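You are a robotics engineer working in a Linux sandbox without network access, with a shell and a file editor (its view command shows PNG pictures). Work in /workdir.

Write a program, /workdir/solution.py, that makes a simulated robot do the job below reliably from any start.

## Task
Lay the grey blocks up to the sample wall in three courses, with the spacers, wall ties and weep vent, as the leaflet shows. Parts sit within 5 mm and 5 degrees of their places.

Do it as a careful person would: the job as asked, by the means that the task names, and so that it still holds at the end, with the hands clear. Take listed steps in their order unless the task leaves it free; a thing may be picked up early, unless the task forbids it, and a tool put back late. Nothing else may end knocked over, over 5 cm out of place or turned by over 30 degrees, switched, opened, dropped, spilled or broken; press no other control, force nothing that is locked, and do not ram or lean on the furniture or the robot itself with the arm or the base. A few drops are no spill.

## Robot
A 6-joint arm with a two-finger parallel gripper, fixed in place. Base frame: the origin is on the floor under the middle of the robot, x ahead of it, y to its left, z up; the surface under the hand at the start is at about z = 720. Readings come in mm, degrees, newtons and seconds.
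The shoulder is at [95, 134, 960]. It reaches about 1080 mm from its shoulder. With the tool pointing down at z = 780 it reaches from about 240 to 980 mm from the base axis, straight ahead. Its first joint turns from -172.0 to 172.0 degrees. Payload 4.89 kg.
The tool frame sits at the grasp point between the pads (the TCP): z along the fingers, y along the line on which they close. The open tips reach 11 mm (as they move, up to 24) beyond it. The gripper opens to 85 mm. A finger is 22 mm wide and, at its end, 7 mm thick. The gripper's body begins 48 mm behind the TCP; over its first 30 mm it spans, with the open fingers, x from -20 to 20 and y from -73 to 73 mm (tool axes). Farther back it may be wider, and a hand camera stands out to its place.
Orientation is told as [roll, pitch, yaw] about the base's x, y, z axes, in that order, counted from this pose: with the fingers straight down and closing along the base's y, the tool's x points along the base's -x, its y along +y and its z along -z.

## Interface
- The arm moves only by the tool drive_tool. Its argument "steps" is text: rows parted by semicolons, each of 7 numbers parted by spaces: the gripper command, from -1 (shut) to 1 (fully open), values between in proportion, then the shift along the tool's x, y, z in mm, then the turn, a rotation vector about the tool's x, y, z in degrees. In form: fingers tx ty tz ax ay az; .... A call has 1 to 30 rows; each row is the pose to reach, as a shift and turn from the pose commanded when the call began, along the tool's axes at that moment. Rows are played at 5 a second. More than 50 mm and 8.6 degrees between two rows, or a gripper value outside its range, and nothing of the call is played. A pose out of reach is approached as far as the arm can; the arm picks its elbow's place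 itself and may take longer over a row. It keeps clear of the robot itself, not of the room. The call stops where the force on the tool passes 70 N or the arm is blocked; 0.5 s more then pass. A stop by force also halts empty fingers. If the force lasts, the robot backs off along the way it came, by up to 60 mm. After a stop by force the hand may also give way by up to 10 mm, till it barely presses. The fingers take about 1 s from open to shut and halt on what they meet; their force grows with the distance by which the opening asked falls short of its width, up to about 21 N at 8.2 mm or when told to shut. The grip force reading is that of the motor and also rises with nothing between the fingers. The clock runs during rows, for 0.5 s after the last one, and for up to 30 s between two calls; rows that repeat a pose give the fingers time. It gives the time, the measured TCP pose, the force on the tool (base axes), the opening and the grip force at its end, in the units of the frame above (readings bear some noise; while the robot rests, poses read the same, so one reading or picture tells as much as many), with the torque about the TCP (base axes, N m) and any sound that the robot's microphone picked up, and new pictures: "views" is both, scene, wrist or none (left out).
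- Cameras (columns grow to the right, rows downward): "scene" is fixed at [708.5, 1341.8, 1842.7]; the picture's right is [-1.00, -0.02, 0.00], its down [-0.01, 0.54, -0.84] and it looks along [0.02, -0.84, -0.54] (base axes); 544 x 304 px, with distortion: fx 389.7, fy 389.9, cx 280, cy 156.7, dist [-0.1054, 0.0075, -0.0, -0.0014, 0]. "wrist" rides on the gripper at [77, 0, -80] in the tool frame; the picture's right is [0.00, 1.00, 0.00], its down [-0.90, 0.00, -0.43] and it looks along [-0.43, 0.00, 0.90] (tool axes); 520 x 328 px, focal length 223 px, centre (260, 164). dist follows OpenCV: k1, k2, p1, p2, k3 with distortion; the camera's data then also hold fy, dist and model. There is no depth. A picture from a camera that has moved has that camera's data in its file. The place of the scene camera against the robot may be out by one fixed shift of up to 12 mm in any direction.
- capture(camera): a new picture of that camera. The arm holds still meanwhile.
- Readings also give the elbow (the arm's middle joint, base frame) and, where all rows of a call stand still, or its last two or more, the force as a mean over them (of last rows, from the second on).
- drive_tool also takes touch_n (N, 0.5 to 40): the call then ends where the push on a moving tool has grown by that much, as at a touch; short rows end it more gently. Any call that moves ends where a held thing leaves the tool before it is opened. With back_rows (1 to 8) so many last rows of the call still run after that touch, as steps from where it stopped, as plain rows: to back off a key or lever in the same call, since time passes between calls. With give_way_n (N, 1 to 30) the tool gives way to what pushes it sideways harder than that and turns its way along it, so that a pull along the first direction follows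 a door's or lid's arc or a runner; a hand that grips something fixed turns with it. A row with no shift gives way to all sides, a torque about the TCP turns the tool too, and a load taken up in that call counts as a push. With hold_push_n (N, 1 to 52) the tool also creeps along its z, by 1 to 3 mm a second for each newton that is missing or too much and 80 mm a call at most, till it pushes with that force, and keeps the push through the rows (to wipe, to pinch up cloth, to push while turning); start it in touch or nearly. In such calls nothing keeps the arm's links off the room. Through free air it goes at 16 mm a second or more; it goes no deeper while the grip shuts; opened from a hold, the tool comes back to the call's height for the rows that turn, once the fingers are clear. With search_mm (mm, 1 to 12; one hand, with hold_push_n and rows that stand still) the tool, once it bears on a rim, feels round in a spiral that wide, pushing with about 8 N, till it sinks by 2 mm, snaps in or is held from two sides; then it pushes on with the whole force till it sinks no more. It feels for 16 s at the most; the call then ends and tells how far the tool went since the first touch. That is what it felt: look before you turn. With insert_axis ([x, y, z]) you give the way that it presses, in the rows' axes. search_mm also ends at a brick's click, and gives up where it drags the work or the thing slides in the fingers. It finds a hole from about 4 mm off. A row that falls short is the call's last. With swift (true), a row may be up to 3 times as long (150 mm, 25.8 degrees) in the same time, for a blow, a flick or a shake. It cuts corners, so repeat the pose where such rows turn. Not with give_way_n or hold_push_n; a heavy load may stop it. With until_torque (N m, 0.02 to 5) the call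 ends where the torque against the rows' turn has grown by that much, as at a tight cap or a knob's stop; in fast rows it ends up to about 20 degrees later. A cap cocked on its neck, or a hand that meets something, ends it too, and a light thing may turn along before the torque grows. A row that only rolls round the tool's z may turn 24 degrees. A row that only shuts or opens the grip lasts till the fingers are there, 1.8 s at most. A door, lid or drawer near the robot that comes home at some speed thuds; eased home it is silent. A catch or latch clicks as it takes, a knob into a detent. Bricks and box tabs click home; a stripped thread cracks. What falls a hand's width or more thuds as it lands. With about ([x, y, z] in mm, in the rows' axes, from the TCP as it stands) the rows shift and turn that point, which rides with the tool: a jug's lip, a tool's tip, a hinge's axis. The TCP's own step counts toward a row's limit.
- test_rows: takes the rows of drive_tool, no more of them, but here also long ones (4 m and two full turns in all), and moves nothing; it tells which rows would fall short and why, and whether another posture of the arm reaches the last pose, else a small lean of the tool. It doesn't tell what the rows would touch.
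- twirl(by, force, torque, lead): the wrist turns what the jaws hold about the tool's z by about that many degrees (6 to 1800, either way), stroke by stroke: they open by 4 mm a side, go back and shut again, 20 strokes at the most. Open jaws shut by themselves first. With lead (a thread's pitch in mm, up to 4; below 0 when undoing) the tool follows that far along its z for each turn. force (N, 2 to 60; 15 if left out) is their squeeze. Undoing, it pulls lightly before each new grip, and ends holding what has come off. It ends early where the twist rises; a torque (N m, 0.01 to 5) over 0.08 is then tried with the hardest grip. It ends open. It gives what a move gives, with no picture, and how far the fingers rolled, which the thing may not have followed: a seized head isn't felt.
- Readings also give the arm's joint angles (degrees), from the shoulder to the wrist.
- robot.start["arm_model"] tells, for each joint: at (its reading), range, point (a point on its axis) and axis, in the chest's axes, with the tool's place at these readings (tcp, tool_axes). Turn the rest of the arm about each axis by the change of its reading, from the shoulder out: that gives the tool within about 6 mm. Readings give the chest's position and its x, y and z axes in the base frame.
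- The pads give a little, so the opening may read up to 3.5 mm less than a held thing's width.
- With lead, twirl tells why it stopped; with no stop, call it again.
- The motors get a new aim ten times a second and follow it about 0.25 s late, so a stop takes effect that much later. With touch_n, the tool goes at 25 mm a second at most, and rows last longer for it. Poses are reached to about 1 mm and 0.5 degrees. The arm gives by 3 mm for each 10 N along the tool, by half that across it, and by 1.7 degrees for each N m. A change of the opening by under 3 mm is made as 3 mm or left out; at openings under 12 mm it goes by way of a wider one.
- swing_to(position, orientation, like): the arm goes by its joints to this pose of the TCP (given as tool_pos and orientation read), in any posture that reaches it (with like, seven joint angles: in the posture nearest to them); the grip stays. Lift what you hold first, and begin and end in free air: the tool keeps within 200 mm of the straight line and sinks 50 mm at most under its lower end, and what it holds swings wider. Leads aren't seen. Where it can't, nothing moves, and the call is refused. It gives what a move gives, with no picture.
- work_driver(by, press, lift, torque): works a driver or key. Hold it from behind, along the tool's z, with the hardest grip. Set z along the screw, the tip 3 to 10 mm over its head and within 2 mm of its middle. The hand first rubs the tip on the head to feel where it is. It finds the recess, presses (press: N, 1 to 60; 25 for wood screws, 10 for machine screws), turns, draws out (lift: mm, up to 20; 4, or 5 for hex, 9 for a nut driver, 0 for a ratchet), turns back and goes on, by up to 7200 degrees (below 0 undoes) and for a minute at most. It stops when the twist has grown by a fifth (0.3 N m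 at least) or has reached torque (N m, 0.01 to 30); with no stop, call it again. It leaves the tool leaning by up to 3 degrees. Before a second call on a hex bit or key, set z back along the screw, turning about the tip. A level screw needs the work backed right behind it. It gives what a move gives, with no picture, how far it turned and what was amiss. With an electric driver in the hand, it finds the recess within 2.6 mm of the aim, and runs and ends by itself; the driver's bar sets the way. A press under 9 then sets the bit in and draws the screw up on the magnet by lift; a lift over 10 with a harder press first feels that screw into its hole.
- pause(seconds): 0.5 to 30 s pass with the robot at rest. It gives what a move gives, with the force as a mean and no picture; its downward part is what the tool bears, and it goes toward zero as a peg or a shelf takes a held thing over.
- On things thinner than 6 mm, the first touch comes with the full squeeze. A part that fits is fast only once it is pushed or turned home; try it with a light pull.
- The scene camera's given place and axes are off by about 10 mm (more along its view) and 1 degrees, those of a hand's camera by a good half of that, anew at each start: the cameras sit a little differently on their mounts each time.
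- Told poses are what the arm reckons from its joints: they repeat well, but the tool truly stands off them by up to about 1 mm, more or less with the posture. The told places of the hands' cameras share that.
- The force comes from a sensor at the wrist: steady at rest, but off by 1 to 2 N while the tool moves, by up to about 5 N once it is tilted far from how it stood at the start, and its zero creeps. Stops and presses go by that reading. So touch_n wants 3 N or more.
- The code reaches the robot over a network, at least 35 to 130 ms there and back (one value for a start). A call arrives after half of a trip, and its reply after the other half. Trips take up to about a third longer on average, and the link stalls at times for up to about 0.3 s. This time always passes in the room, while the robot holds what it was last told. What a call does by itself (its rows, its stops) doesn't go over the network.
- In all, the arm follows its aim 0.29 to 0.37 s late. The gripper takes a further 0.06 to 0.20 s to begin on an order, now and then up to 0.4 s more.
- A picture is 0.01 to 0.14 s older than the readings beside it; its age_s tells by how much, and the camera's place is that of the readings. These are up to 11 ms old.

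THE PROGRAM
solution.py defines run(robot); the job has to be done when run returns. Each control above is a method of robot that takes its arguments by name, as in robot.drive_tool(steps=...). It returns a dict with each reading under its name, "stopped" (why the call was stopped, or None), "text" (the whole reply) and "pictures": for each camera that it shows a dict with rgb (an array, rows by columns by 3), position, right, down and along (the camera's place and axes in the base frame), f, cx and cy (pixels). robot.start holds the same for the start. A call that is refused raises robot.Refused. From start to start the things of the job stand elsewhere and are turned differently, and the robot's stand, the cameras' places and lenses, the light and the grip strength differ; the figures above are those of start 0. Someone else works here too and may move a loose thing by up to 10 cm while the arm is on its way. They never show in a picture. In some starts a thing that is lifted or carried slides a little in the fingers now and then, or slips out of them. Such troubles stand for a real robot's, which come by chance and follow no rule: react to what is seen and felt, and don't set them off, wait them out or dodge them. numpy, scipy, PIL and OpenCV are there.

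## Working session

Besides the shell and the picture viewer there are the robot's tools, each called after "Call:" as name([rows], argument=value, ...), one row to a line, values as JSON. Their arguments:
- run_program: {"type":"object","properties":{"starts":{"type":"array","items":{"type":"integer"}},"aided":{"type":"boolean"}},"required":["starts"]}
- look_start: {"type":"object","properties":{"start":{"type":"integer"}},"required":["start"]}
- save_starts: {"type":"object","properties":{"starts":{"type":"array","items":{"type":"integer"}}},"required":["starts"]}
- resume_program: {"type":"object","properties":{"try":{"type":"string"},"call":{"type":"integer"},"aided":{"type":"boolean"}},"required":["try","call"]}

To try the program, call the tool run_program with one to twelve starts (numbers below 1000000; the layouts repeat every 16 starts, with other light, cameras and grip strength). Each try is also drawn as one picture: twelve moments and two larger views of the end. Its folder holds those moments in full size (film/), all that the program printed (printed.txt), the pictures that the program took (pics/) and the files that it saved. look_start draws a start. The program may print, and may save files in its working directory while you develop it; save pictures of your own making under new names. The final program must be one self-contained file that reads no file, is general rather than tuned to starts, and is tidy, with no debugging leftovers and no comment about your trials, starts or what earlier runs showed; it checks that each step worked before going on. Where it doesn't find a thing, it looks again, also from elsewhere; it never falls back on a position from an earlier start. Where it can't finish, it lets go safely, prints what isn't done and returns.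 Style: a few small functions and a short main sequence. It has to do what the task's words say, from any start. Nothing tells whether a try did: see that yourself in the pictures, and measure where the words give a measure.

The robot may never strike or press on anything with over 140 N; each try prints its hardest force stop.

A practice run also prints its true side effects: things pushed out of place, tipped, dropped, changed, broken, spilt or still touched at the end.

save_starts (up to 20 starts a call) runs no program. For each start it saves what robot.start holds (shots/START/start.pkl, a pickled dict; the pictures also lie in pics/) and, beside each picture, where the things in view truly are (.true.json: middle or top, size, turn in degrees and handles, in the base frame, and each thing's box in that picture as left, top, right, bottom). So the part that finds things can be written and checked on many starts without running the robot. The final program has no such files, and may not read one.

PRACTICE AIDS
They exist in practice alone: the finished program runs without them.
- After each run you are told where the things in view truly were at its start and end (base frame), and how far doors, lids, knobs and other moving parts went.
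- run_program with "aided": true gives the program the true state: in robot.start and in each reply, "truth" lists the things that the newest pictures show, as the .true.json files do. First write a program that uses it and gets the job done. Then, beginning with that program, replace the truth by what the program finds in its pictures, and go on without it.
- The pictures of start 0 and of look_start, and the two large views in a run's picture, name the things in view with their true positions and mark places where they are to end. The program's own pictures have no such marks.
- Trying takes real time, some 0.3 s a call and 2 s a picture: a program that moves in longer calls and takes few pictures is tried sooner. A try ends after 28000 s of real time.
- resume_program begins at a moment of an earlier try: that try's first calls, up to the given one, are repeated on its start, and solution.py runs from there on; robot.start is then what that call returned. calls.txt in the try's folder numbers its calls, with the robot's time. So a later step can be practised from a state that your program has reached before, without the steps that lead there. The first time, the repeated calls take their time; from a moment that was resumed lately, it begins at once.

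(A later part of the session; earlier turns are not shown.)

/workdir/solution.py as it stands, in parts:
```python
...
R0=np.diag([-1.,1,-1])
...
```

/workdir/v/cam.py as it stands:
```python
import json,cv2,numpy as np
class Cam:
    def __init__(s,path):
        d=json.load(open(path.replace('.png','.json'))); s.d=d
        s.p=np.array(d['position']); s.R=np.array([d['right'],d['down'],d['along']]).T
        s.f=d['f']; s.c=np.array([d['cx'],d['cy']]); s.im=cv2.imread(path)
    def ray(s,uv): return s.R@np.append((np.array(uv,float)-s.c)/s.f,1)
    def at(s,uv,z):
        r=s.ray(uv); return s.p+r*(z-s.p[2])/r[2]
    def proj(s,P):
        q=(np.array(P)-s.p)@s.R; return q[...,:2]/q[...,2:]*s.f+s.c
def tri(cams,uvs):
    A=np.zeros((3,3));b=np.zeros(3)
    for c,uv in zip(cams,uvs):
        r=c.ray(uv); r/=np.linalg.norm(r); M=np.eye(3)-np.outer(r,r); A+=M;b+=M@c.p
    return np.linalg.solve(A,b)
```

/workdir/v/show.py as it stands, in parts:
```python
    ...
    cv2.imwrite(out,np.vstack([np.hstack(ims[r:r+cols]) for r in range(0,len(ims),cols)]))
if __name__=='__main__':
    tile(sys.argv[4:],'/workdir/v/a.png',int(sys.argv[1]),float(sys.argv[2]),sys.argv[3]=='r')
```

View /workdir/v/b.png

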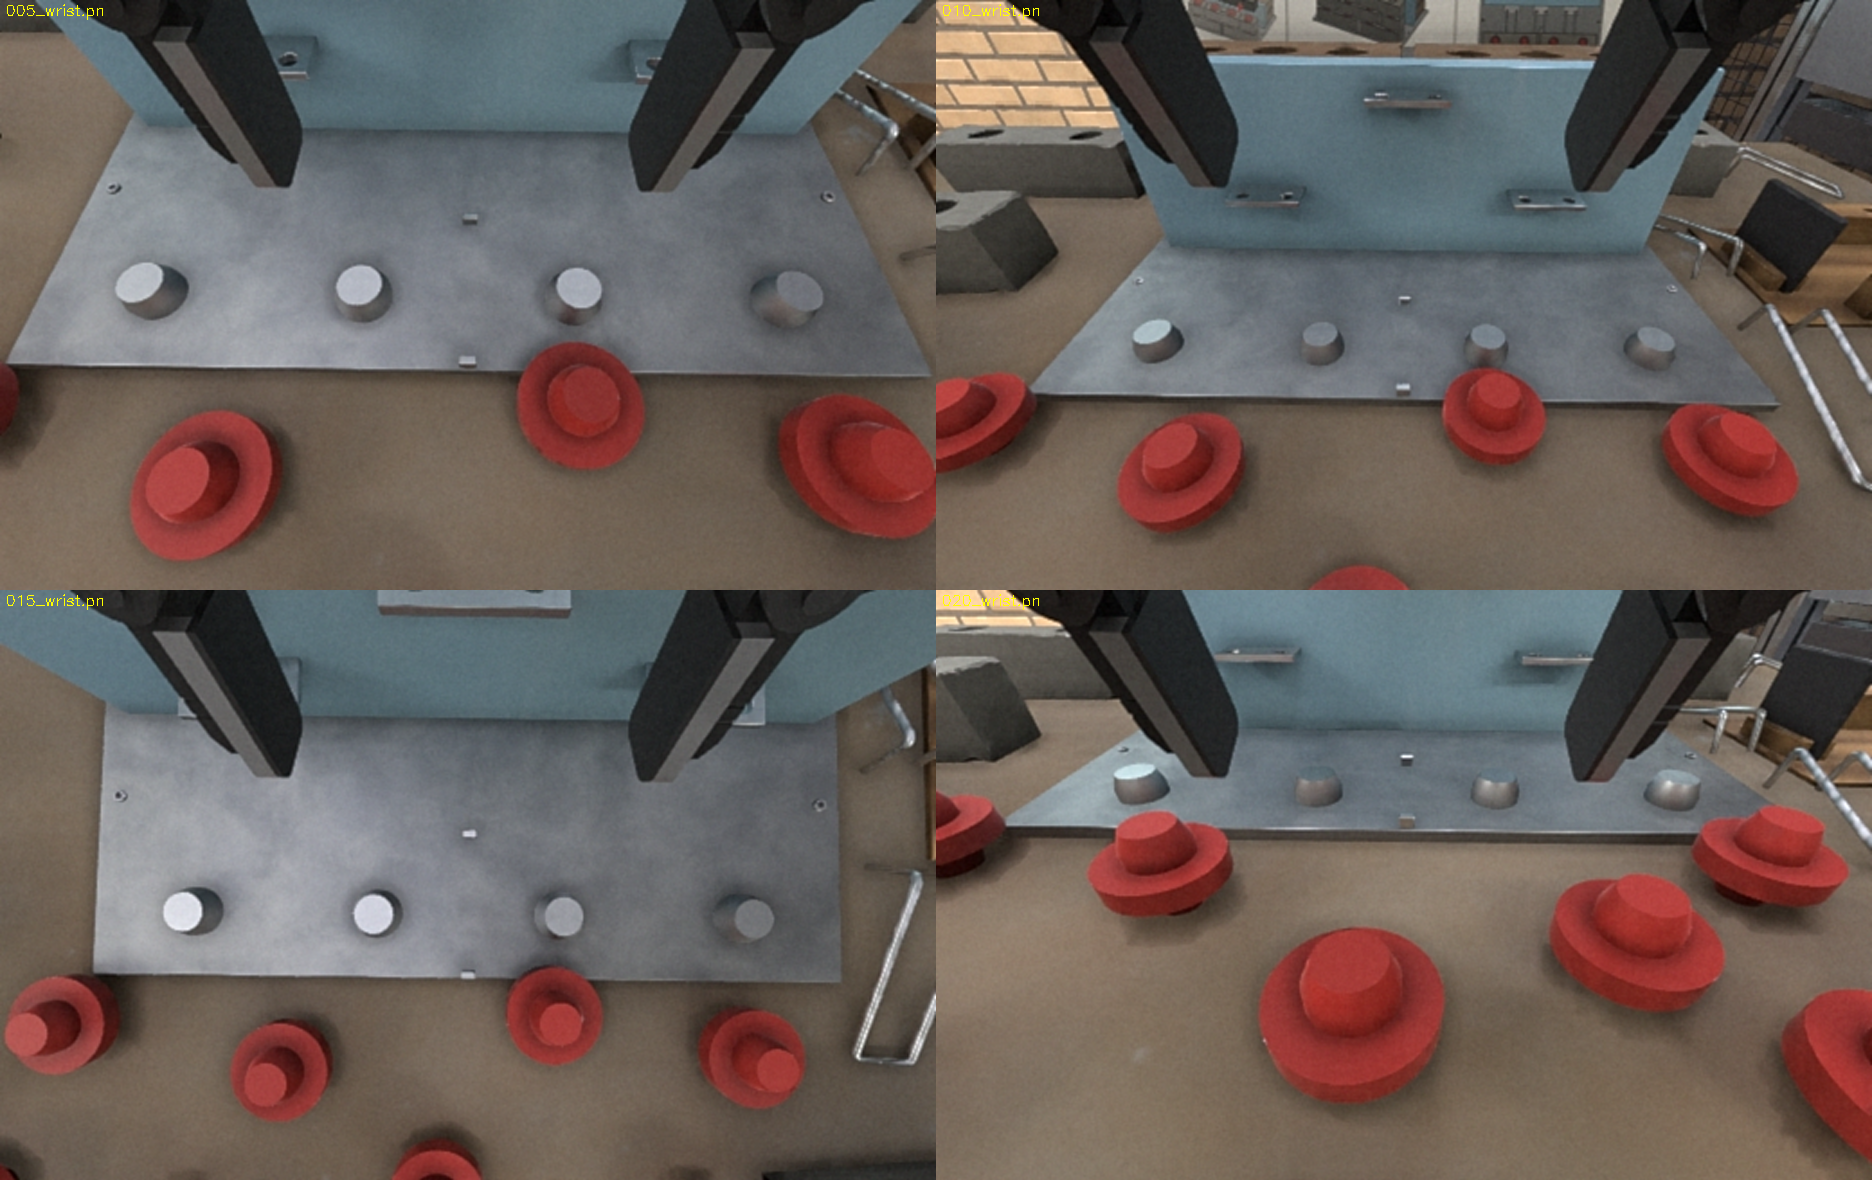

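View /workdir/v/c.png

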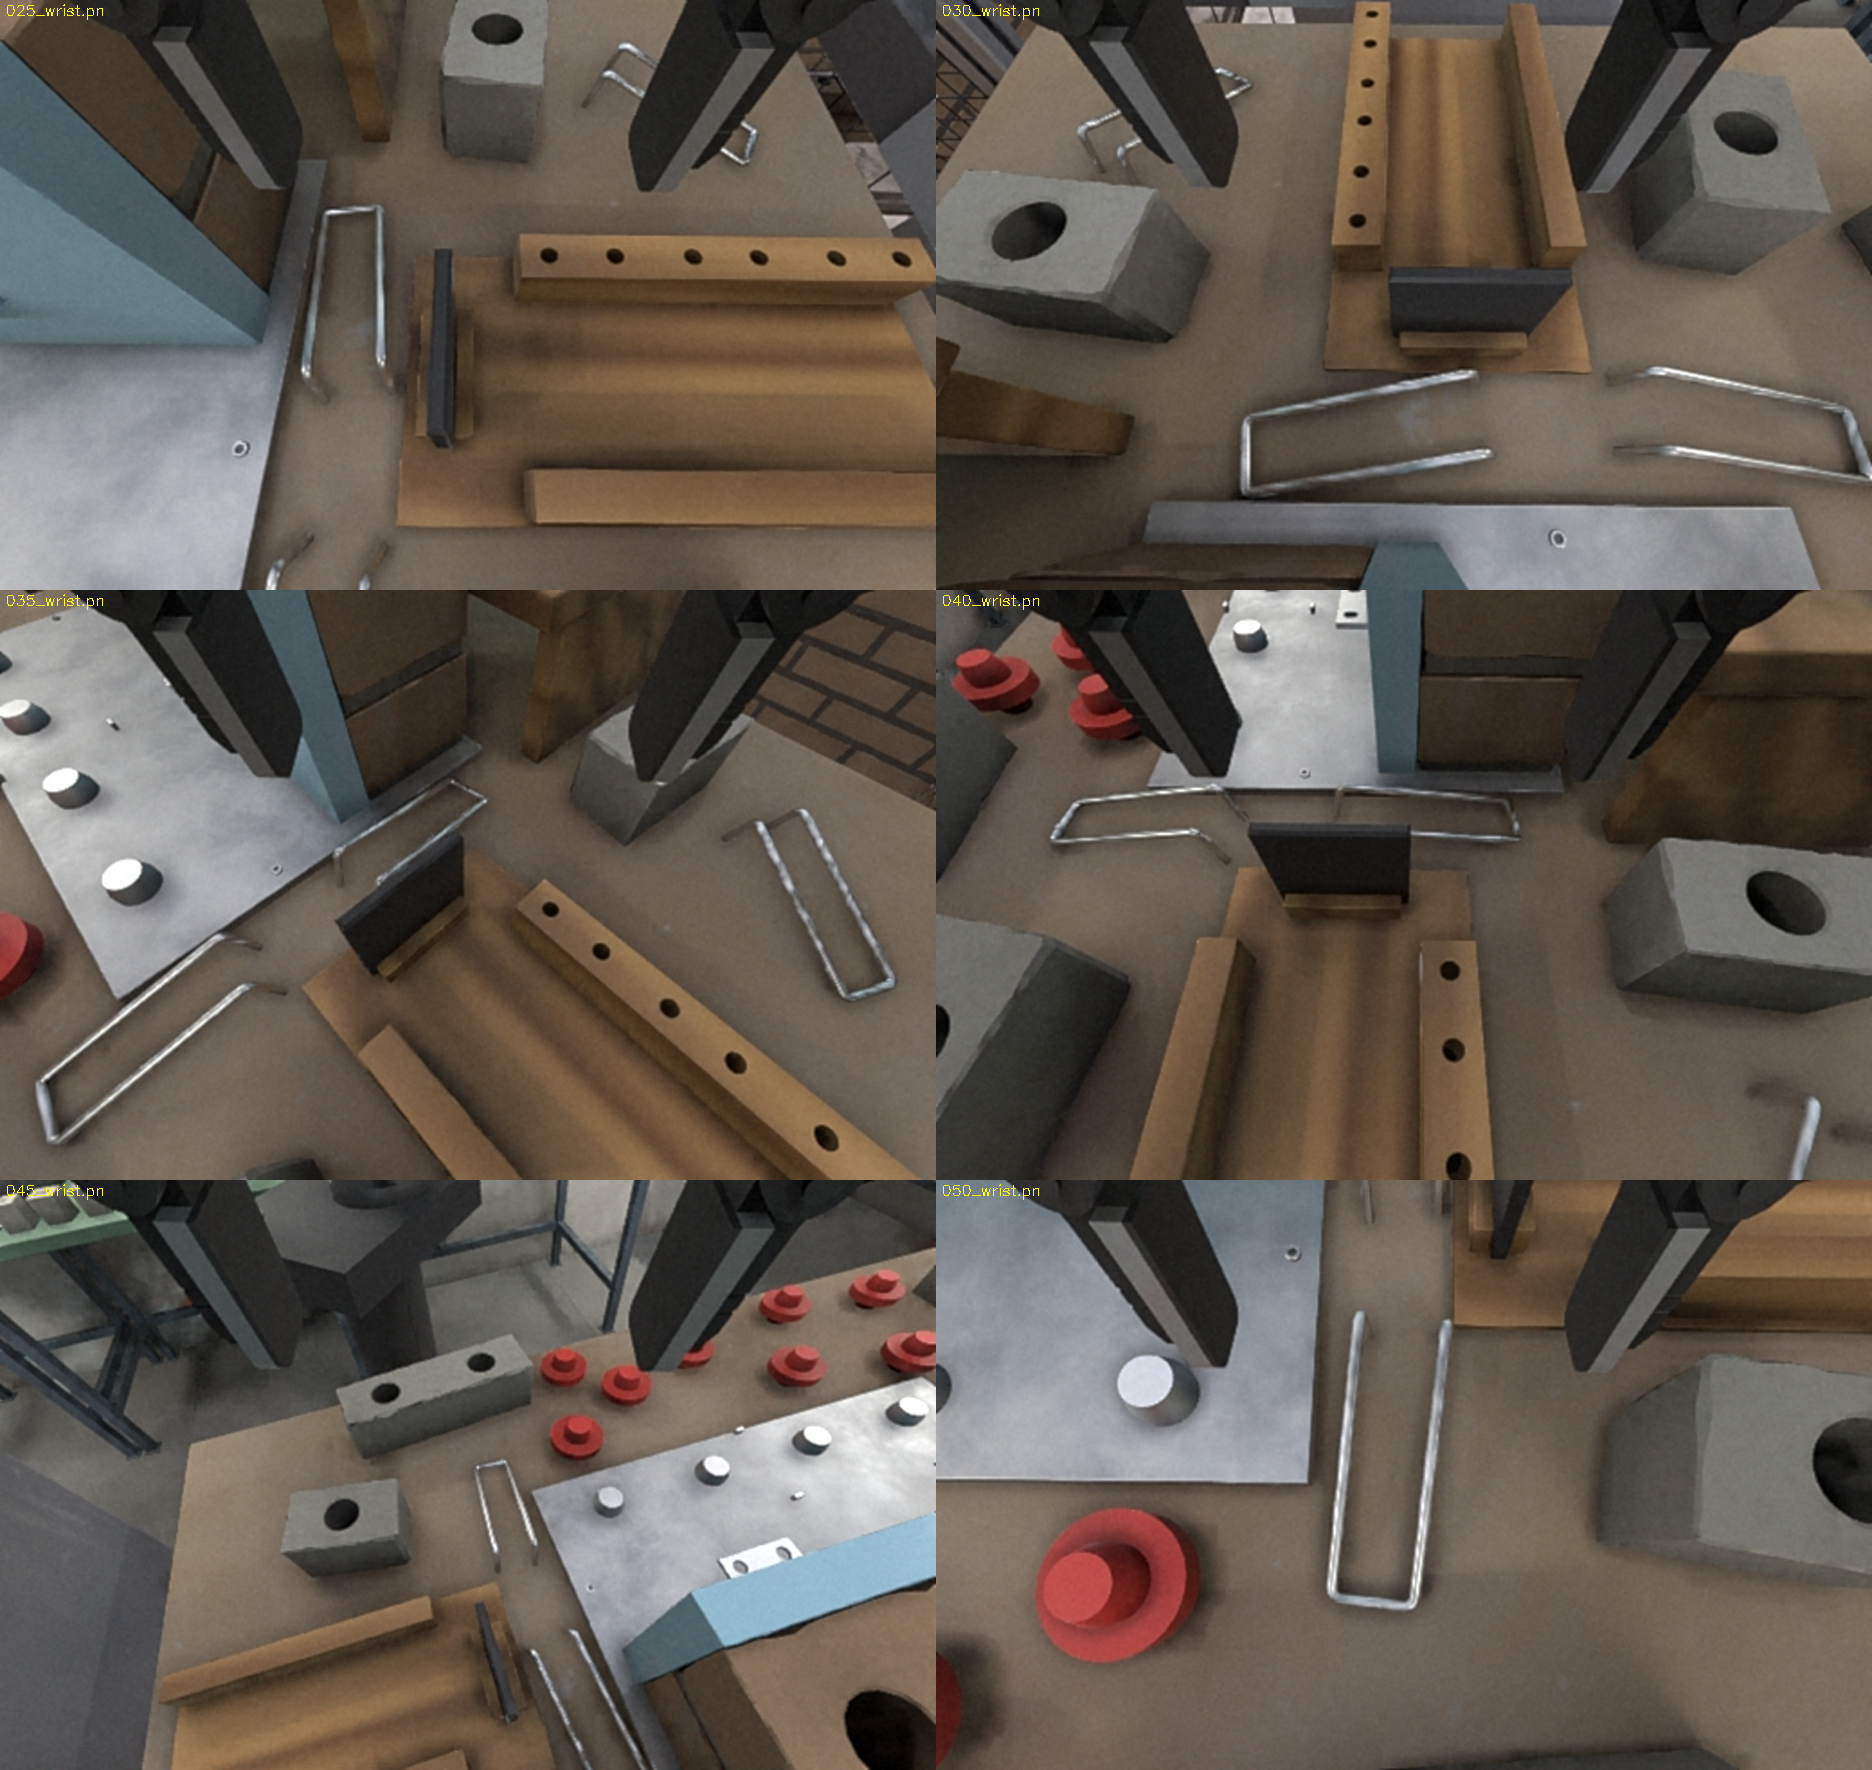

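View /workdir/v/a.png

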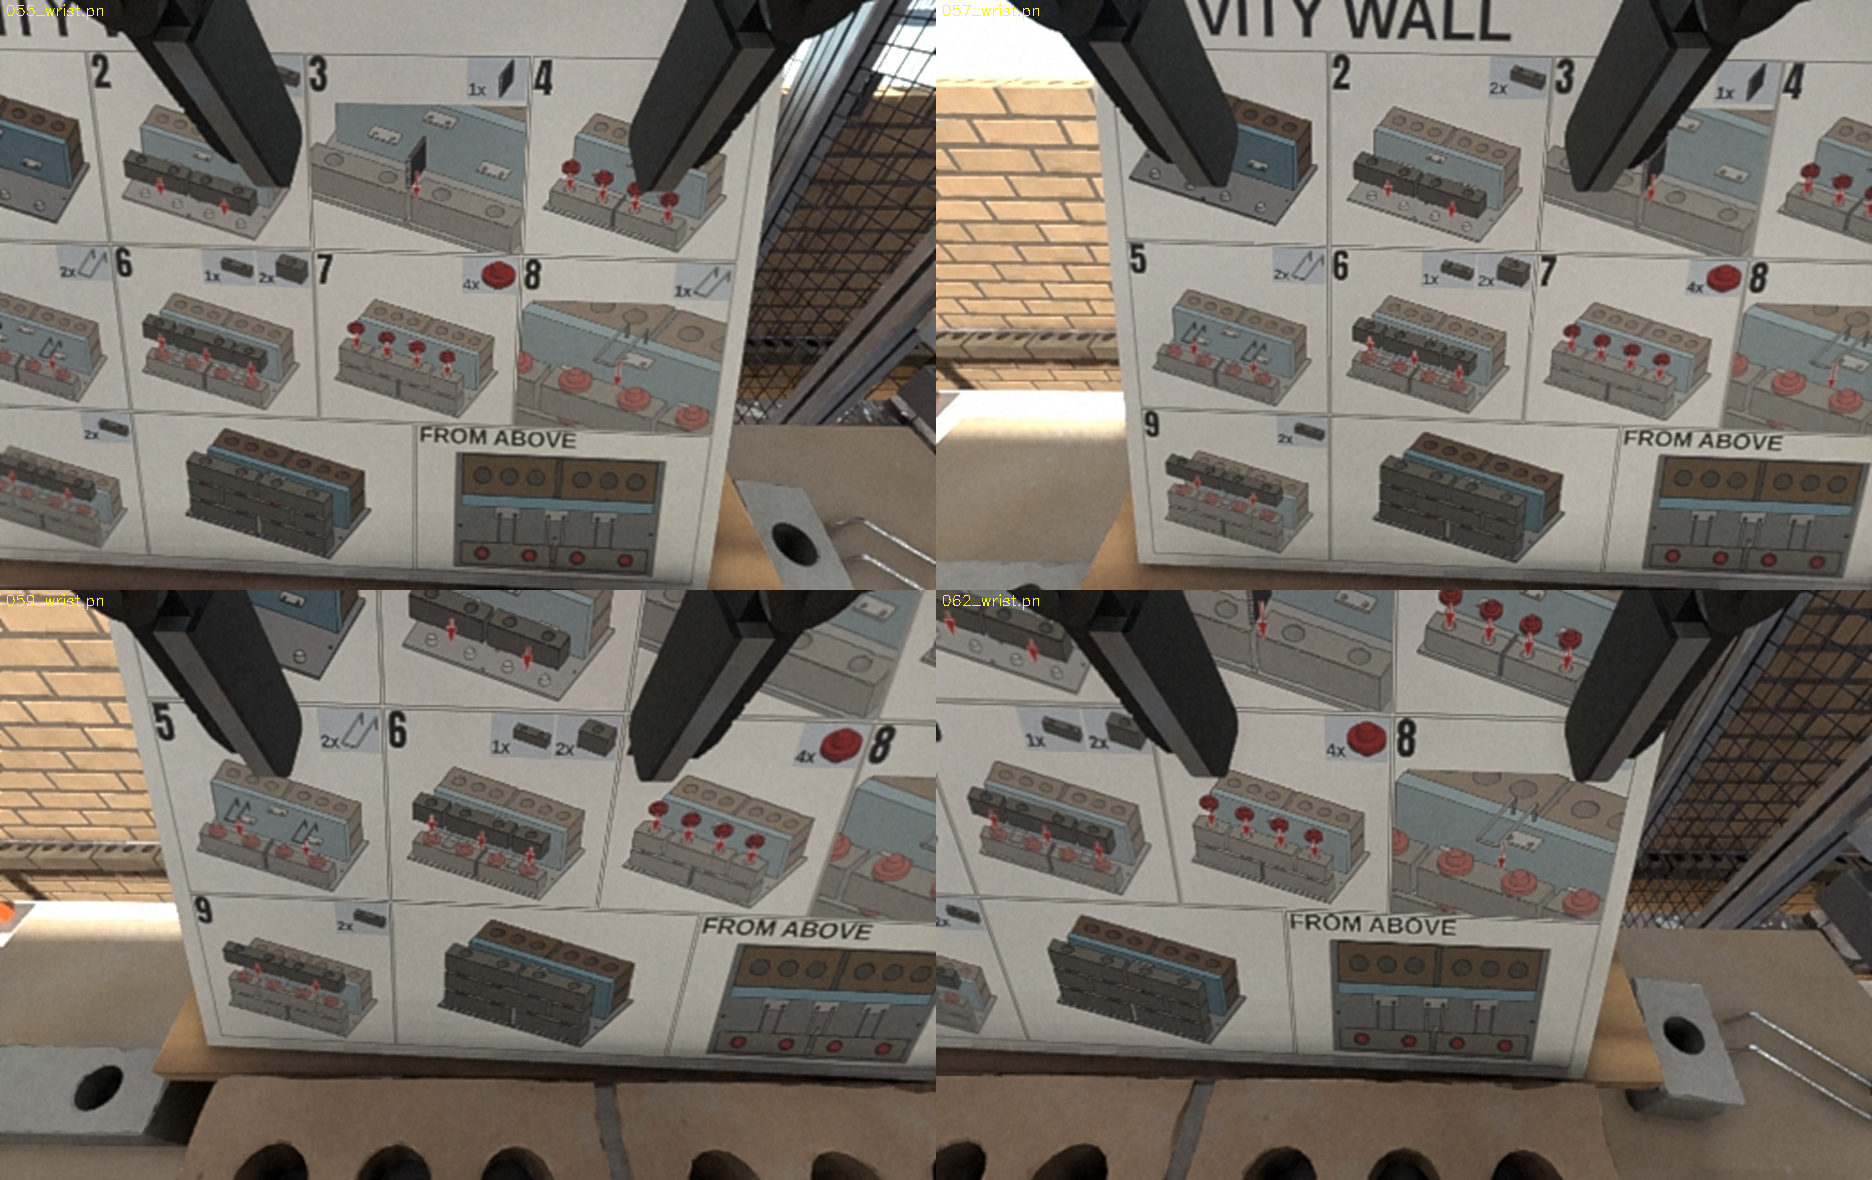

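```bash
cd /workdir/v; cat > ba0.py <<'EOF'
from cam import *
import glob,pickle
from scipy.optimize import least_squares
from scipy.spatial.transform import Rotation as Rot
from scipy.ndimage import map_coordinates, gaussian_filter
paths=sorted(glob.glob('../runs/003_start0/pics/*_wrist.png'))+sorted(glob.glob('../runs/002_start0/pics/*_wrist.png'))[1:]
cams=[Cam(p) for p in paths]
for c in cams: c.p0,c.R0,c.f0=c.p.copy(),c.R.copy(),c.f; c.g=gaussian_filter(c.im.astype(float).mean(2),0.6)
def setcal(x):
    for c in cams:
        c.p=c.p0+c.R0@x[:3]; c.R=c.R0@Rot.from_rotvec(x[3:6],degrees=True).as_matrix(); c.f=c.f0*(1+x[6]/100)
fm=np.zeros((328,520),np.uint8)
for poly in [[(0,328),(60,300),(120,240),(145,215),(175,215),(178,255),(150,328)],[(520,328),(450,300),(405,240),(385,215),(350,215),(345,255),(375,328)]]: cv2.fillPoly(fm,[np.array(poly)],1)
O=np.array([652,-231,0]); u=np.array([-.7071,-.7071,0]); v=np.array([.7071,-.7071,0])
holes=[]
for t in json.load(open('../shots/0/pics/000_scene.true.json'))['things']:
    if 'block' in t['name']:
        a=np.radians(t['yaw']); d=np.array([np.cos(a),np.sin(a),0])
        for s in ([0] if 'half' in t['name'] else [-51,51]): holes.append([*(np.array(t['centre'])+s*d)[:2],777,13])
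c=cams[-2]; c2=cams[-3]
f=lambda x,y,s:(519.5-x/s,327.5-y/s)
nb=len(holes)
for p,q in [((448,895),(334,130)),((586,897),(391,130)),((822,899),(489,131)),((961,902),(546,131)),((1100,904),(603,131))]:
    P=tri([c,c2],[f(*p,3),f(*q,1.8)]); holes.append([*P,16])
holes.append([*(2*np.array(holes[nb][:3])-holes[nb+1][:3]),16])
holes=np.array(holes); h0=holes.copy()
th=np.linspace(0,2*np.pi,32,endpoint=False); ring=np.c_[np.cos(th),np.sin(th),0*th]
x=np.zeros(7)
for it,rg in enumerate([7,5,3,2,1.5,1.5]):
    obs=[]
    for ci,c in enumerate(cams):
        for hi,h in enumerate(holes):
            P=h[:3]+ring*h[3]
            if ((h[:3]-c.p)@c.R[:,2])<50 or (c.p[2]-h[2])/np.linalg.norm(h[:3]-c.p)<0.5: continue
            uv=c.proj(P)
            if uv.min()<8 or uv[:,0].max()>511 or uv[:,1].max()>319 or fm[uv[:,1].astype(int),uv[:,0].astype(int)].any(): continue
            t=np.roll(uv,-1,0)-np.roll(uv,1,0); n=np.c_[t[:,1],-t[:,0]]; n/=np.linalg.norm(n,axis=1)[:,None]
            n*=np.sign((n*(uv-uv.mean(0))).sum(1))[:,None]
            s=np.arange(-rg-.5,rg+.6,.25); q=uv[:,None]+n[:,None]*s[:,None]
            pr=map_coordinates(c.g,[q[...,1],q[...,0]],order=3); g=pr[:,4:]-pr[:,:-4]; k=g.argmax(1); 
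            if np.median(g.max(1))<10: continue
            k=np.clip(k,1,g.shape[1]-2); i=np.arange(32); a,b,d=g[i,k-1],g[i,k],g[i,k+1]
            off=s[2:-2][k]+.25*np.clip(.5*(a-d)/(a-2*b+d-1e-9),-1,1)
            obs.append((ci,hi,uv+n*off[:,None],n))
    def res(p):
        setcal(p[:7]); H=p[9:].reshape(-1,4)
        r=[((cams[ci].proj(H[hi,:3]+ring*H[hi,3])+p[7:9]-q)*n).sum(1) for ci,hi,q,n in obs]
        return np.concatenate(r+[(H-h0).ravel()*.01,(H[:nb,2]-H[:nb,2].mean())*1,(H[:nb,3]-H[:nb,3].mean())*1,p[7:9]*.01])
    s=least_squares(res,np.r_[x,0,0,holes.ravel()],loss='soft_l1',f_scale=.3)
    x=s.x[:7]; holes=s.x[9:].reshape(-1,4); print(len(obs),s.x[:9].round(2),np.median(abs(s.fun)))
    setcal(x)
np.set_printoptions(suppress=True)
print((holes-h0)[:nb].round(2)); print(np.c_[(holes[nb:,:3]-O)@np.array([u,v,[0,0,1]]).T,holes[nb:,3]].round(2))
print([np.linalg.norm(holes[i,:2]-holes[i+1,:2]).round(2) for i in range(len(holes)-1)])
r=res(s.x)
for ci in range(len(cams)):
    k=[j for j,o in enumerate(obs) if o[0]==ci]
    if k: print(ci,len(k),np.round([np.mean([2*(r[j*32:j*32+32,None]*obs[j][3]).mean(0) for j in k],0)],2))
pickle.dump(s.x[:9],open('cal0.pkl','wb'))
EOF
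python3 ba0.py
```

```text
40 [ 0.87  0.35  2.15 -0.48 -0.05 -0.93  2.64  0.51  3.53] 0.29772559480791383
38 [ 0.11 -1.31  8.46 -0.61 -0.01 -0.85  1.52  0.35  3.33] 0.28744784839723664
38 [-0.3  -1.18 11.13 -0.49  0.04 -0.81  0.7   0.17  2.54] 0.2201793401195225
39 [-0.7  -0.77 11.73 -0.48  0.06 -0.78  0.54 -0.09  2.23] 0.2303589709725739
37 [-0.39  0.38 11.18 -0.58  0.05 -0.81  0.5   0.18  2.15] 0.33512310381249183
27 [-3.42 -1.33 19.84 -0.38  0.18 -0.56 -0.99 -1.6  -1.1 ] 0.349729385418953
[[ 3.94  4.33 -4.34 -2.  ]
 [ 2.36  3.34 -4.31 -1.21]
 [ 0.93  1.34 -4.32 -0.66]
 [ 0.49  2.35 -4.33 -1.28]
 [ 1.19  0.79 -4.4   0.44]
 [ 2.73  3.81 -4.34 -3.25]
 [ 3.6   2.45 -4.4  -1.1 ]
 [ 1.49 -0.46 -4.32  0.14]
 [ 5.21  2.45 -4.31 -1.4 ]
 [ 3.95  1.84 -4.31 -1.62]
 [ 8.04  1.25 -4.28 -1.64]
 [ 4.58  1.97 -4.32 -0.84]]
[[-101.15  188.96  856.77   16.41]
 [ -44.83  187.26  857.92   15.71]
 [  49.55  186.68  856.6    14.71]
 [ 100.8   174.32  884.84   16.  ]
 [ 153.78  173.9   884.52   16.  ]
 [-139.87  184.56  884.35   15.03]]
[np.float64(103.84), np.float64(596.35), np.float64(101.53), np.float64(138.7), np.float64(834.79), np.float64(102.47), np.float64(740.33), np.float64(789.55), np.float64(103.29), np.float64(185.48), np.float64(103.97), np.float64(233.56), np.float64(56.34), np.float64(94.38), np.float64(52.73), np.float64(52.98), np.float64(293.85)]
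0 9 [[-0.04  0.12]]
14 1 [[-0.07  0.13]]
15 11 [[0.01 0.04]]
16 5 [[0.02 0.01]]
17 1 [[0.06 0.02]]
```

```bash
cd /workdir/v; python3 - <<'EOF'
s=open('ba0.py').read()
s=s.replace("x=np.zeros(7)\nfor it,rg in enumerate([7,5,3,2,1.5,1.5]):","""x=np.zeros(7)
holes[nb:,2]=868
def find(c,h):
    g=np.arange(-45,45.1,1.); X,Y=np.meshgrid(g,g); P=np.stack([X+h[0],Y+h[1],0*X+h[2]],-1)
    if ((P-c.p)@c.R[:,2]).min()<20 or (c.p[2]-h[2])/np.linalg.norm(h[:3]-c.p)<0.5: return
    uv=c.proj(P).astype(np.float32); L=np.log(c.g+8).astype(np.float32); L[fm>0]=np.nan
    B=cv2.remap(L,uv[...,0],uv[...,1],cv2.INTER_LINEAR,borderValue=np.nan)
    sh=lambda d:np.roll(B,(-int(round(d[1])),-int(round(d[0]))),(0,1))
    D=np.array([sh(d*(h[3]+4))-sh(d*(h[3]-4)) for d in ring[::2]])
    S=np.nan_to_num(D.min(0)+D.mean(0))[20:-20,20:-20]; i,j=np.unravel_index(S.argmax(),S.shape)
    if S.max()>1 and np.isfinite(D[:,20+i,20+j]).all(): return uv[20+i,20+j]
for it in range(2):
    ob=[(c,hi,find(c,h)) for c in cams for hi,h in enumerate(holes)]; ob=[o for o in ob if o[2] is not None]
    def r0(p):
        setcal(np.r_[p[:6],0]); H=p[6:].reshape(-1,3)
        return np.concatenate([c.proj(H[hi])-q for c,hi,q in ob]+[(H-h0[:,:3])[:nb].ravel(),(H-h0[:,:3])[nb:].ravel()*.01])
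    s=least_squares(r0,np.r_[x[:6],holes[:,:3].ravel()],loss='soft_l1'); x[:6]=s.x[:6]; holes[:,:3]=s.x[6:].reshape(-1,3); r0(s.x); print(len(ob),x.round(2),np.median(abs(s.fun)))
for it,rg in enumerate([2,1.5,1.5]):""")
open('ba0.py','w').write(s)
EOF
python3 ba0.py
```

```text
43 [-0.24 -2.91 13.39 -0.19 -0.03 -0.74  0.  ] 0.16451044454598218
43 [-0.93 -2.93 13.19 -0.18  0.04 -0.76  0.  ] 0.16575632207390356
43 [-9.100e-01 -2.870e+00  1.325e+01 -1.400e-01  3.000e-02 -7.600e-01
  1.000e-02 -3.800e-01  1.500e-01] 0.1043978355918129
42 [-0.55 -2.88 12.68 -0.16  0.03 -0.78  0.08 -0.19  0.17] 0.10476809955894037
42 [-0.55 -2.89 12.68 -0.16  0.03 -0.78  0.08 -0.18  0.16] 0.10542115685858683
[[-0.49  1.25 -0.47  0.98]
 [-0.2   2.17 -1.09  1.31]
 [-0.56  1.34 -0.13  1.33]
 [ 0.15  1.11 -0.34  1.32]
 [ 0.4   1.68  0.22  1.5 ]
 [-0.94  1.58 -0.48  0.82]
 [-0.21  1.81 -0.84  1.15]
 [-0.36  1.79 -0.28  1.58]
 [-0.23  1.09 -0.52  1.14]
 [ 0.05  1.61 -0.78  1.05]
 [ 0.32  0.82 -0.44  0.94]
 [-0.27  1.26 -0.47  1.37]]
[[ -99.27  183.78  862.96   16.91]
 [ -44.55  183.72  862.26   16.78]
 [  48.66  183.88  862.32   16.88]
 [ 103.86  183.61  863.24   17.01]
 [ 158.34  183.64  862.61   16.93]
 [-141.05  180.28  884.39   15.61]]
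[np.float64(101.17), np.float64(594.77), np.float64(101.71), np.float64(136.55), np.float64(830.54), np.float64(101.34), np.float64(736.93), np.float64(784.63), np.float64(101.43), np.float64(181.87), np.float64(102.11), np.float64(232.13), np.float64(54.72), np.float64(93.21), np.float64(55.21), np.float64(54.47), np.float64(299.41)]
0 10 [[-0.02  0.06]]
6 2 [[0.04 0.03]]
8 1 [[-0.01  0.02]]
9 3 [[0.01 0.01]]
11 1 [[ 0.2  -0.25]]
13 1 [[-0.03 -0.05]]
14 1 [[-0.07  0.11]]
15 12 [[ 0.01 -0.04]]
16 8 [[ 0.01 -0.  ]]
17 3 [[-0.07 -0.01]]
```

```bash
cd /workdir/v; cat > m0.py <<'EOF'
from cam import *
import glob,pickle
from scipy.spatial.transform import Rotation as Rot
np.set_printoptions(suppress=True,linewidth=160)
x=pickle.load(open('cal0.pkl','rb'))
C={}
for p in sorted(glob.glob('../runs/003_start0/pics/*_wrist.png'))+sorted(glob.glob('../runs/002_start0/pics/*_wrist.png'))[1:]:
    c=Cam(p); c.p=c.p+c.R@x[:3]; c.R=c.R@Rot.from_rotvec(x[3:6],degrees=True).as_matrix(); c.f*=1+x[6]/100; c.c=c.c+x[7:9]
    C[int(p.split('/')[-1][:3])]=c
O=np.array([652,-231,720.]); A=np.array([[-.7071,-.7071,0],[.7071,-.7071,0],[0,0,1]]); O=O+2.1*A[0]
def px(x,y): return (519.5-(x%936+.5)/1.8,327.5-(y%590+.5)/1.8)
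def T(name,*a):
    cs=[C[k[0]] for k in a]; uv=[px(*k[1:]) for k in a]; P=tri(cs,uv)
    print(name,(A@(P-O)).round(1),'err',np.round([np.linalg.norm(c.proj(P)-q) for c,q in zip(cs,uv)],1))
def rect(k,o,e1,e2,r1,r2,s=6):
    a=np.arange(r1[0],r1[1],1/s); b=np.arange(r2[1],r2[0],-1/s); X,Y=np.meshgrid(a,b)
    P=O+(np.array(o)+X[...,None]*np.array(e1)+Y[...,None]*np.array(e2))@A
    uv=C[k].proj(P).astype(np.float32); im=cv2.remap(C[k].im,uv[...,0],uv[...,1],cv2.INTER_CUBIC)
    for t in range(int(np.ceil(r1[0]/10))*10,int(r1[1]),10):
        xx=int((t-r1[0])*s); cv2.line(im,(xx,0),(xx,8),(0,255,255)); 
        if t%20==0: cv2.putText(im,str(t),(xx-10,20),0,.35,(0,255,255))
        for w in range(int(np.ceil(r2[0]/10))*10,int(r2[1]),10):
            yy=int((r2[1]-w)*s); cv2.circle(im,(xx,yy),1,(0,255,0),-1); cv2.putText(im,str(w),(0,yy+4),0,.35,(0,255,255))
    return im
if __name__=='__main__':
    T('peg1',(5,139,283),(10,1152,333),(15,183,911),(20,1137,771))
    T('peg2',(5,359,285),(10,1321,336),(15,374,913),(20,1317,773))
    T('peg3',(5,579,288),(10,1487,338),(15,564,916),(20,1496,775))
    T('peg4',(5,799,291),(10,1655,340),(15,754,919),(20,1676,777))
    T('stop b',(5,470,218),(10,1405,298),(15,469,833),(20,1406,757))
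    T('stop f',(5,467,360),(10,1403,386),(15,468,974),(20,1407,818))
    T('plate FR',(5,931,375),(10,1779,403),(15,841,982),(35,120,996),(50,1308,1483))
    T('plate FL',(5,8,362),(10,1031,393),(15,94,972))
    T('plate BR',(25,327,159),(35,481,746),(30,1151,501))
    T('blue foot R',(5,798,134),(10,1644,250),(25,262,343),(35,339,825))
    T('blue top RF',(2,651,195),(7,1087,213),(10,1723,69),(45,722,1646))
    T('blue top RB',(2,640,172),(7,1089,166),(45,695,1594))
    T('bracket hole',(2,520,247),(7,1006,285),(45,782,1554))
    T('bracket hole',(2,551,247),(7,1055,286),(45,740,1566))
    T('bracket corner',(2,560,256),(7,1070,299),(45,719,1559),(10,1586,203))
    T('top bracket FR',(2,467,228),(10,1450,100),(15,571,607))
    T('top bracket FL',(2,409,227),(10,1364,99),(15,378,605))
    T('rack hole1',(25,549,255),(30,1357,220),(35,550,909),(40,1450,970))
    T('rack hole2',(25,615,256),(30,1361,171),(35,601,951),(40,1453,1049))
    T('rack hole3',(25,693,257),(30,1364,120),(35,669,1008),(40,1458,1165))
    T('rack hole6',(25,901,259),(30,1372,14))
    T('rail B far L',(25,518,233),(30,1332,245),(35,545,880),(40,1476,940))
    T('rail B near L',(25,518,277),(30,1381,245),(35,516,907),(40,1421,940))
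    T('rail F far L',(25,537,470),(30,1549,246),(35,388,1026),(40,1236,938))
    T('rail F near L',(25,534,522),(30,1586,246),(35,359,1048),(40,1197,938))
    T('rack base FL',(25,397,526),(30,1591,372),(35,303,987),(40,1238,868))
    T('rack base BL',(25,415,256),(30,1324,370),(40,1469,870))
    T('vent top BL',(25,435,250),(30,1389,281),(40,1410,826))
    T('vent top BR',(25,451,250),(30,1390,268),(40,1410,838),(35,464,840))
    T('vent top FL',(25,428,434),(30,1571,283),(40,1249,823),(35,336,919))
    T('vent top FR',(25,446,434),(30,1568,270),(40,1249,835),(35,345,929))
    T('vent foot BR',(40,1408,903),(35,464,896))
    T('tie A knee',(25,307,375),(30,1488,453),(35,338,853),(40,1340,789))
    T('tie A knee',(25,381,362),(30,1475,373),(35,381,882))
    T('tie A corner',(25,326,211),(30,1245,493),(35,455,782),(40,1506,803))
    T('tie A corner',(25,379,207),(30,1245,419),(35,485,799),(40,1517,837))
    T('tie B knee',(35,221,936),(50,1359,1315),(40,1218,788),(30,1668,451))
    T('tie B knee',(35,246,988),(50,1446,1324),(40,1196,832),(30,1656,371))
    T('tie B tip',(35,286,992),(40,1229,860),(30,1608,379))
    T('tie B corner',(35,40,1083),(50,1333,1598),(40,1076,803))
    T('tie B corner',(35,53,1140),(50,1413,1606),(40,1054,839))
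    T('leaflet BL',(57,1139,563),(59,208,1045))
    T('leaflet BR',(55,697,584),(62,1587,1076))
    T('stand FL',(59,154,1073),(2,228,100))
    T('stand FR',(62,1661,1080),(55,742,590))
EOF
python3 m0.py
```

```text
peg1 [-152.9   -0.4   21.6] err [0.9 1.1 0.7 0.9]
peg2 [-50.9  -0.1  21.3] err [0.6 1.4 0.5 0.9]
peg3 [50.5 -0.3 21.8] err [0.6 1.  0.4 0.9]
peg4 [151.9  -0.5  22.4] err [0.8 1.  0.4 1.1]
stop b [-0.2 45.  13.3] err [0.4 0.8 0.7 0.6]
stop f [ -0.3 -32.8  13.6] err [0.4 0.5 0.2 0.5]
plate FR [210.8 -35.5   8.4] err [0.6 0.3 0.3 1.8 1. ]
plate FL [-210.9  -35.4    7.4] err [1.1 2.2 1.5]
plate BR [211.8 231.4  11.1] err [0.7 0.6 1.1]
blue foot R [199.6 111.9  11.9] err [1.8 1.  0.8 0.5]
blue top RF [197.6 122.5 142.1] err [ 3.3  9.4  7.4 21.3]
blue top RB [193.3 129.  148.1] err [ 7.2  9.8 22.7]
bracket hole [84.9 95.  64.3] err [0.5 0.7 0.8]
bracket hole [118.   94.5  66.3] err [0.5 0.9 0.3]
bracket corner [127.5  86.   66. ] err [0.3 1.9 0.3 1.4]
top bracket FR [ 25.8  87.  132.6] err [0.6 0.5 1.3]
top bracket FL [-26.4  87.2 132.5] err [0.2 0.3 0.8]
rack hole1 [338.4 151.6  32.9] err [0.1 0.3 0.3 0.2]
rack hole2 [370.3 151.4  33. ] err [0.2 0.1 0.1 0.2]
rack hole3 [408.  151.3  33.1] err [0.3 0.5 0.4 0.7]
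rack hole6 [509.8 151.4  32.9] err [0.1 0.1]
rail B far L [324.4 163.8  32.1] err [0.7 0.6 0.8 0.6]
rail B near L [324.2 139.6  32. ] err [1.5 0.5 1.  0.4]
rail F far L [325.3  56.1  32.2] err [1.2 1.2 1.2 0.7]
rail F near L [324.4  39.4  33.2] err [1.3 0.1 1.9 1.8]
rack base FL [270.1  35.    4. ] err [0.2 0.2 0.5 0.4]
rack base BL [269.5 167.7   3.9] err [0.5 0.8 1.2]
vent top BL [286.6 133.4  66.6] err [0.8 0.7 0.2]
vent top BR [292.8 133.5  65.9] err [0.7 0.3 0.3 0.7]
vent top FL [286.7  65.9  67.4] err [0.8 0.7 0.9 0.9]
vent top FR [292.3  66.2  66.6] err [1.  0.2 0.3 0.7]
vent foot BR [293.1 133.7   8.8] err [0.5 0.5]
tie A knee [230.4  93.8  28.5] err [0.9 0.4 0.7 0.3]
tie A knee [262.4  98.5  30.4] err [0.6 1.7 1.5]
tie A corner [215.2 197.9   1.3] err [1.6 1.  1.3 0.7]
tie A corner [245.9 200.2   5. ] err [0.4 1.4 0.2 0.7]
tie B knee [231.7  23.1  29.4] err [0.6 0.5 0.6 0.3]
tie B knee [263.8  19.3  29.7] err [1.4 1.1 0.5 0.1]
tie B tip [266.1  28.1   5.1] err [0.9 0.9 0.2]
tie B corner [222.2 -80.    3.6] err [0.8 0.2 0.5]
tie B corner [251.9 -81.9   4.5] err [0.6 1.6 1.2]
leaflet BL [-215.6  248.3  131.5] err [0. 0.]
leaflet BR [251.5 269.6  14.1] err [1.8 1.6]
stand FL [-229.5  232.6  128.8] err [10.4  5.8]
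stand FR [ 73.4 167.9 394.1] err [ 63.3 349.4]
```

```bash
cd /workdir/v; python3 -c "
from m0 import *
a=[rect(10,[0,112,0],[1,0,0],[0,0,1],(-220,220),(0,160),3.6), rect(15,[0,0,8],[1,0,0],[0,1,0],(-220,220),(-45,125),3.6)]
b=[rect(7,[0,0,65.5],[1,0,0],[0,1,0],(65,140),(75,125),6),rect(25,[0,66,0],[1,0,0],[0,0,1],(270,310),(0,75),6),rect(10,[0,66,0],[1,0,0],[0,0,1],(270,310),(0,75),6),rect(30,[286.5,0,0],[0,1,0],[0,0,1],(55,145),(0,75),6)]
b=np.hstack([cv2.copyMakeBorder(i,0,450-i.shape[0],0,5,0) for i in b]); b=cv2.copyMakeBorder(b,0,0,0,a[0].shape[1]-b.shape[1],0)
cv2.imwrite('a.png',np.vstack(a+[b]))
im=C[62].im[::-1,::-1]; im2=C[55].im[::-1,::-1]
cv2.imwrite('b.png',np.hstack([cv2.resize(im2[25:145,170:300],None,fx=6,fy=6,interpolation=cv2.INTER_CUBIC),cv2.resize(im[160:280,200:350],None,fx=6,fy=6,interpolation=cv2.INTER_CUBIC)]))
"
```

```text
(no output)
```

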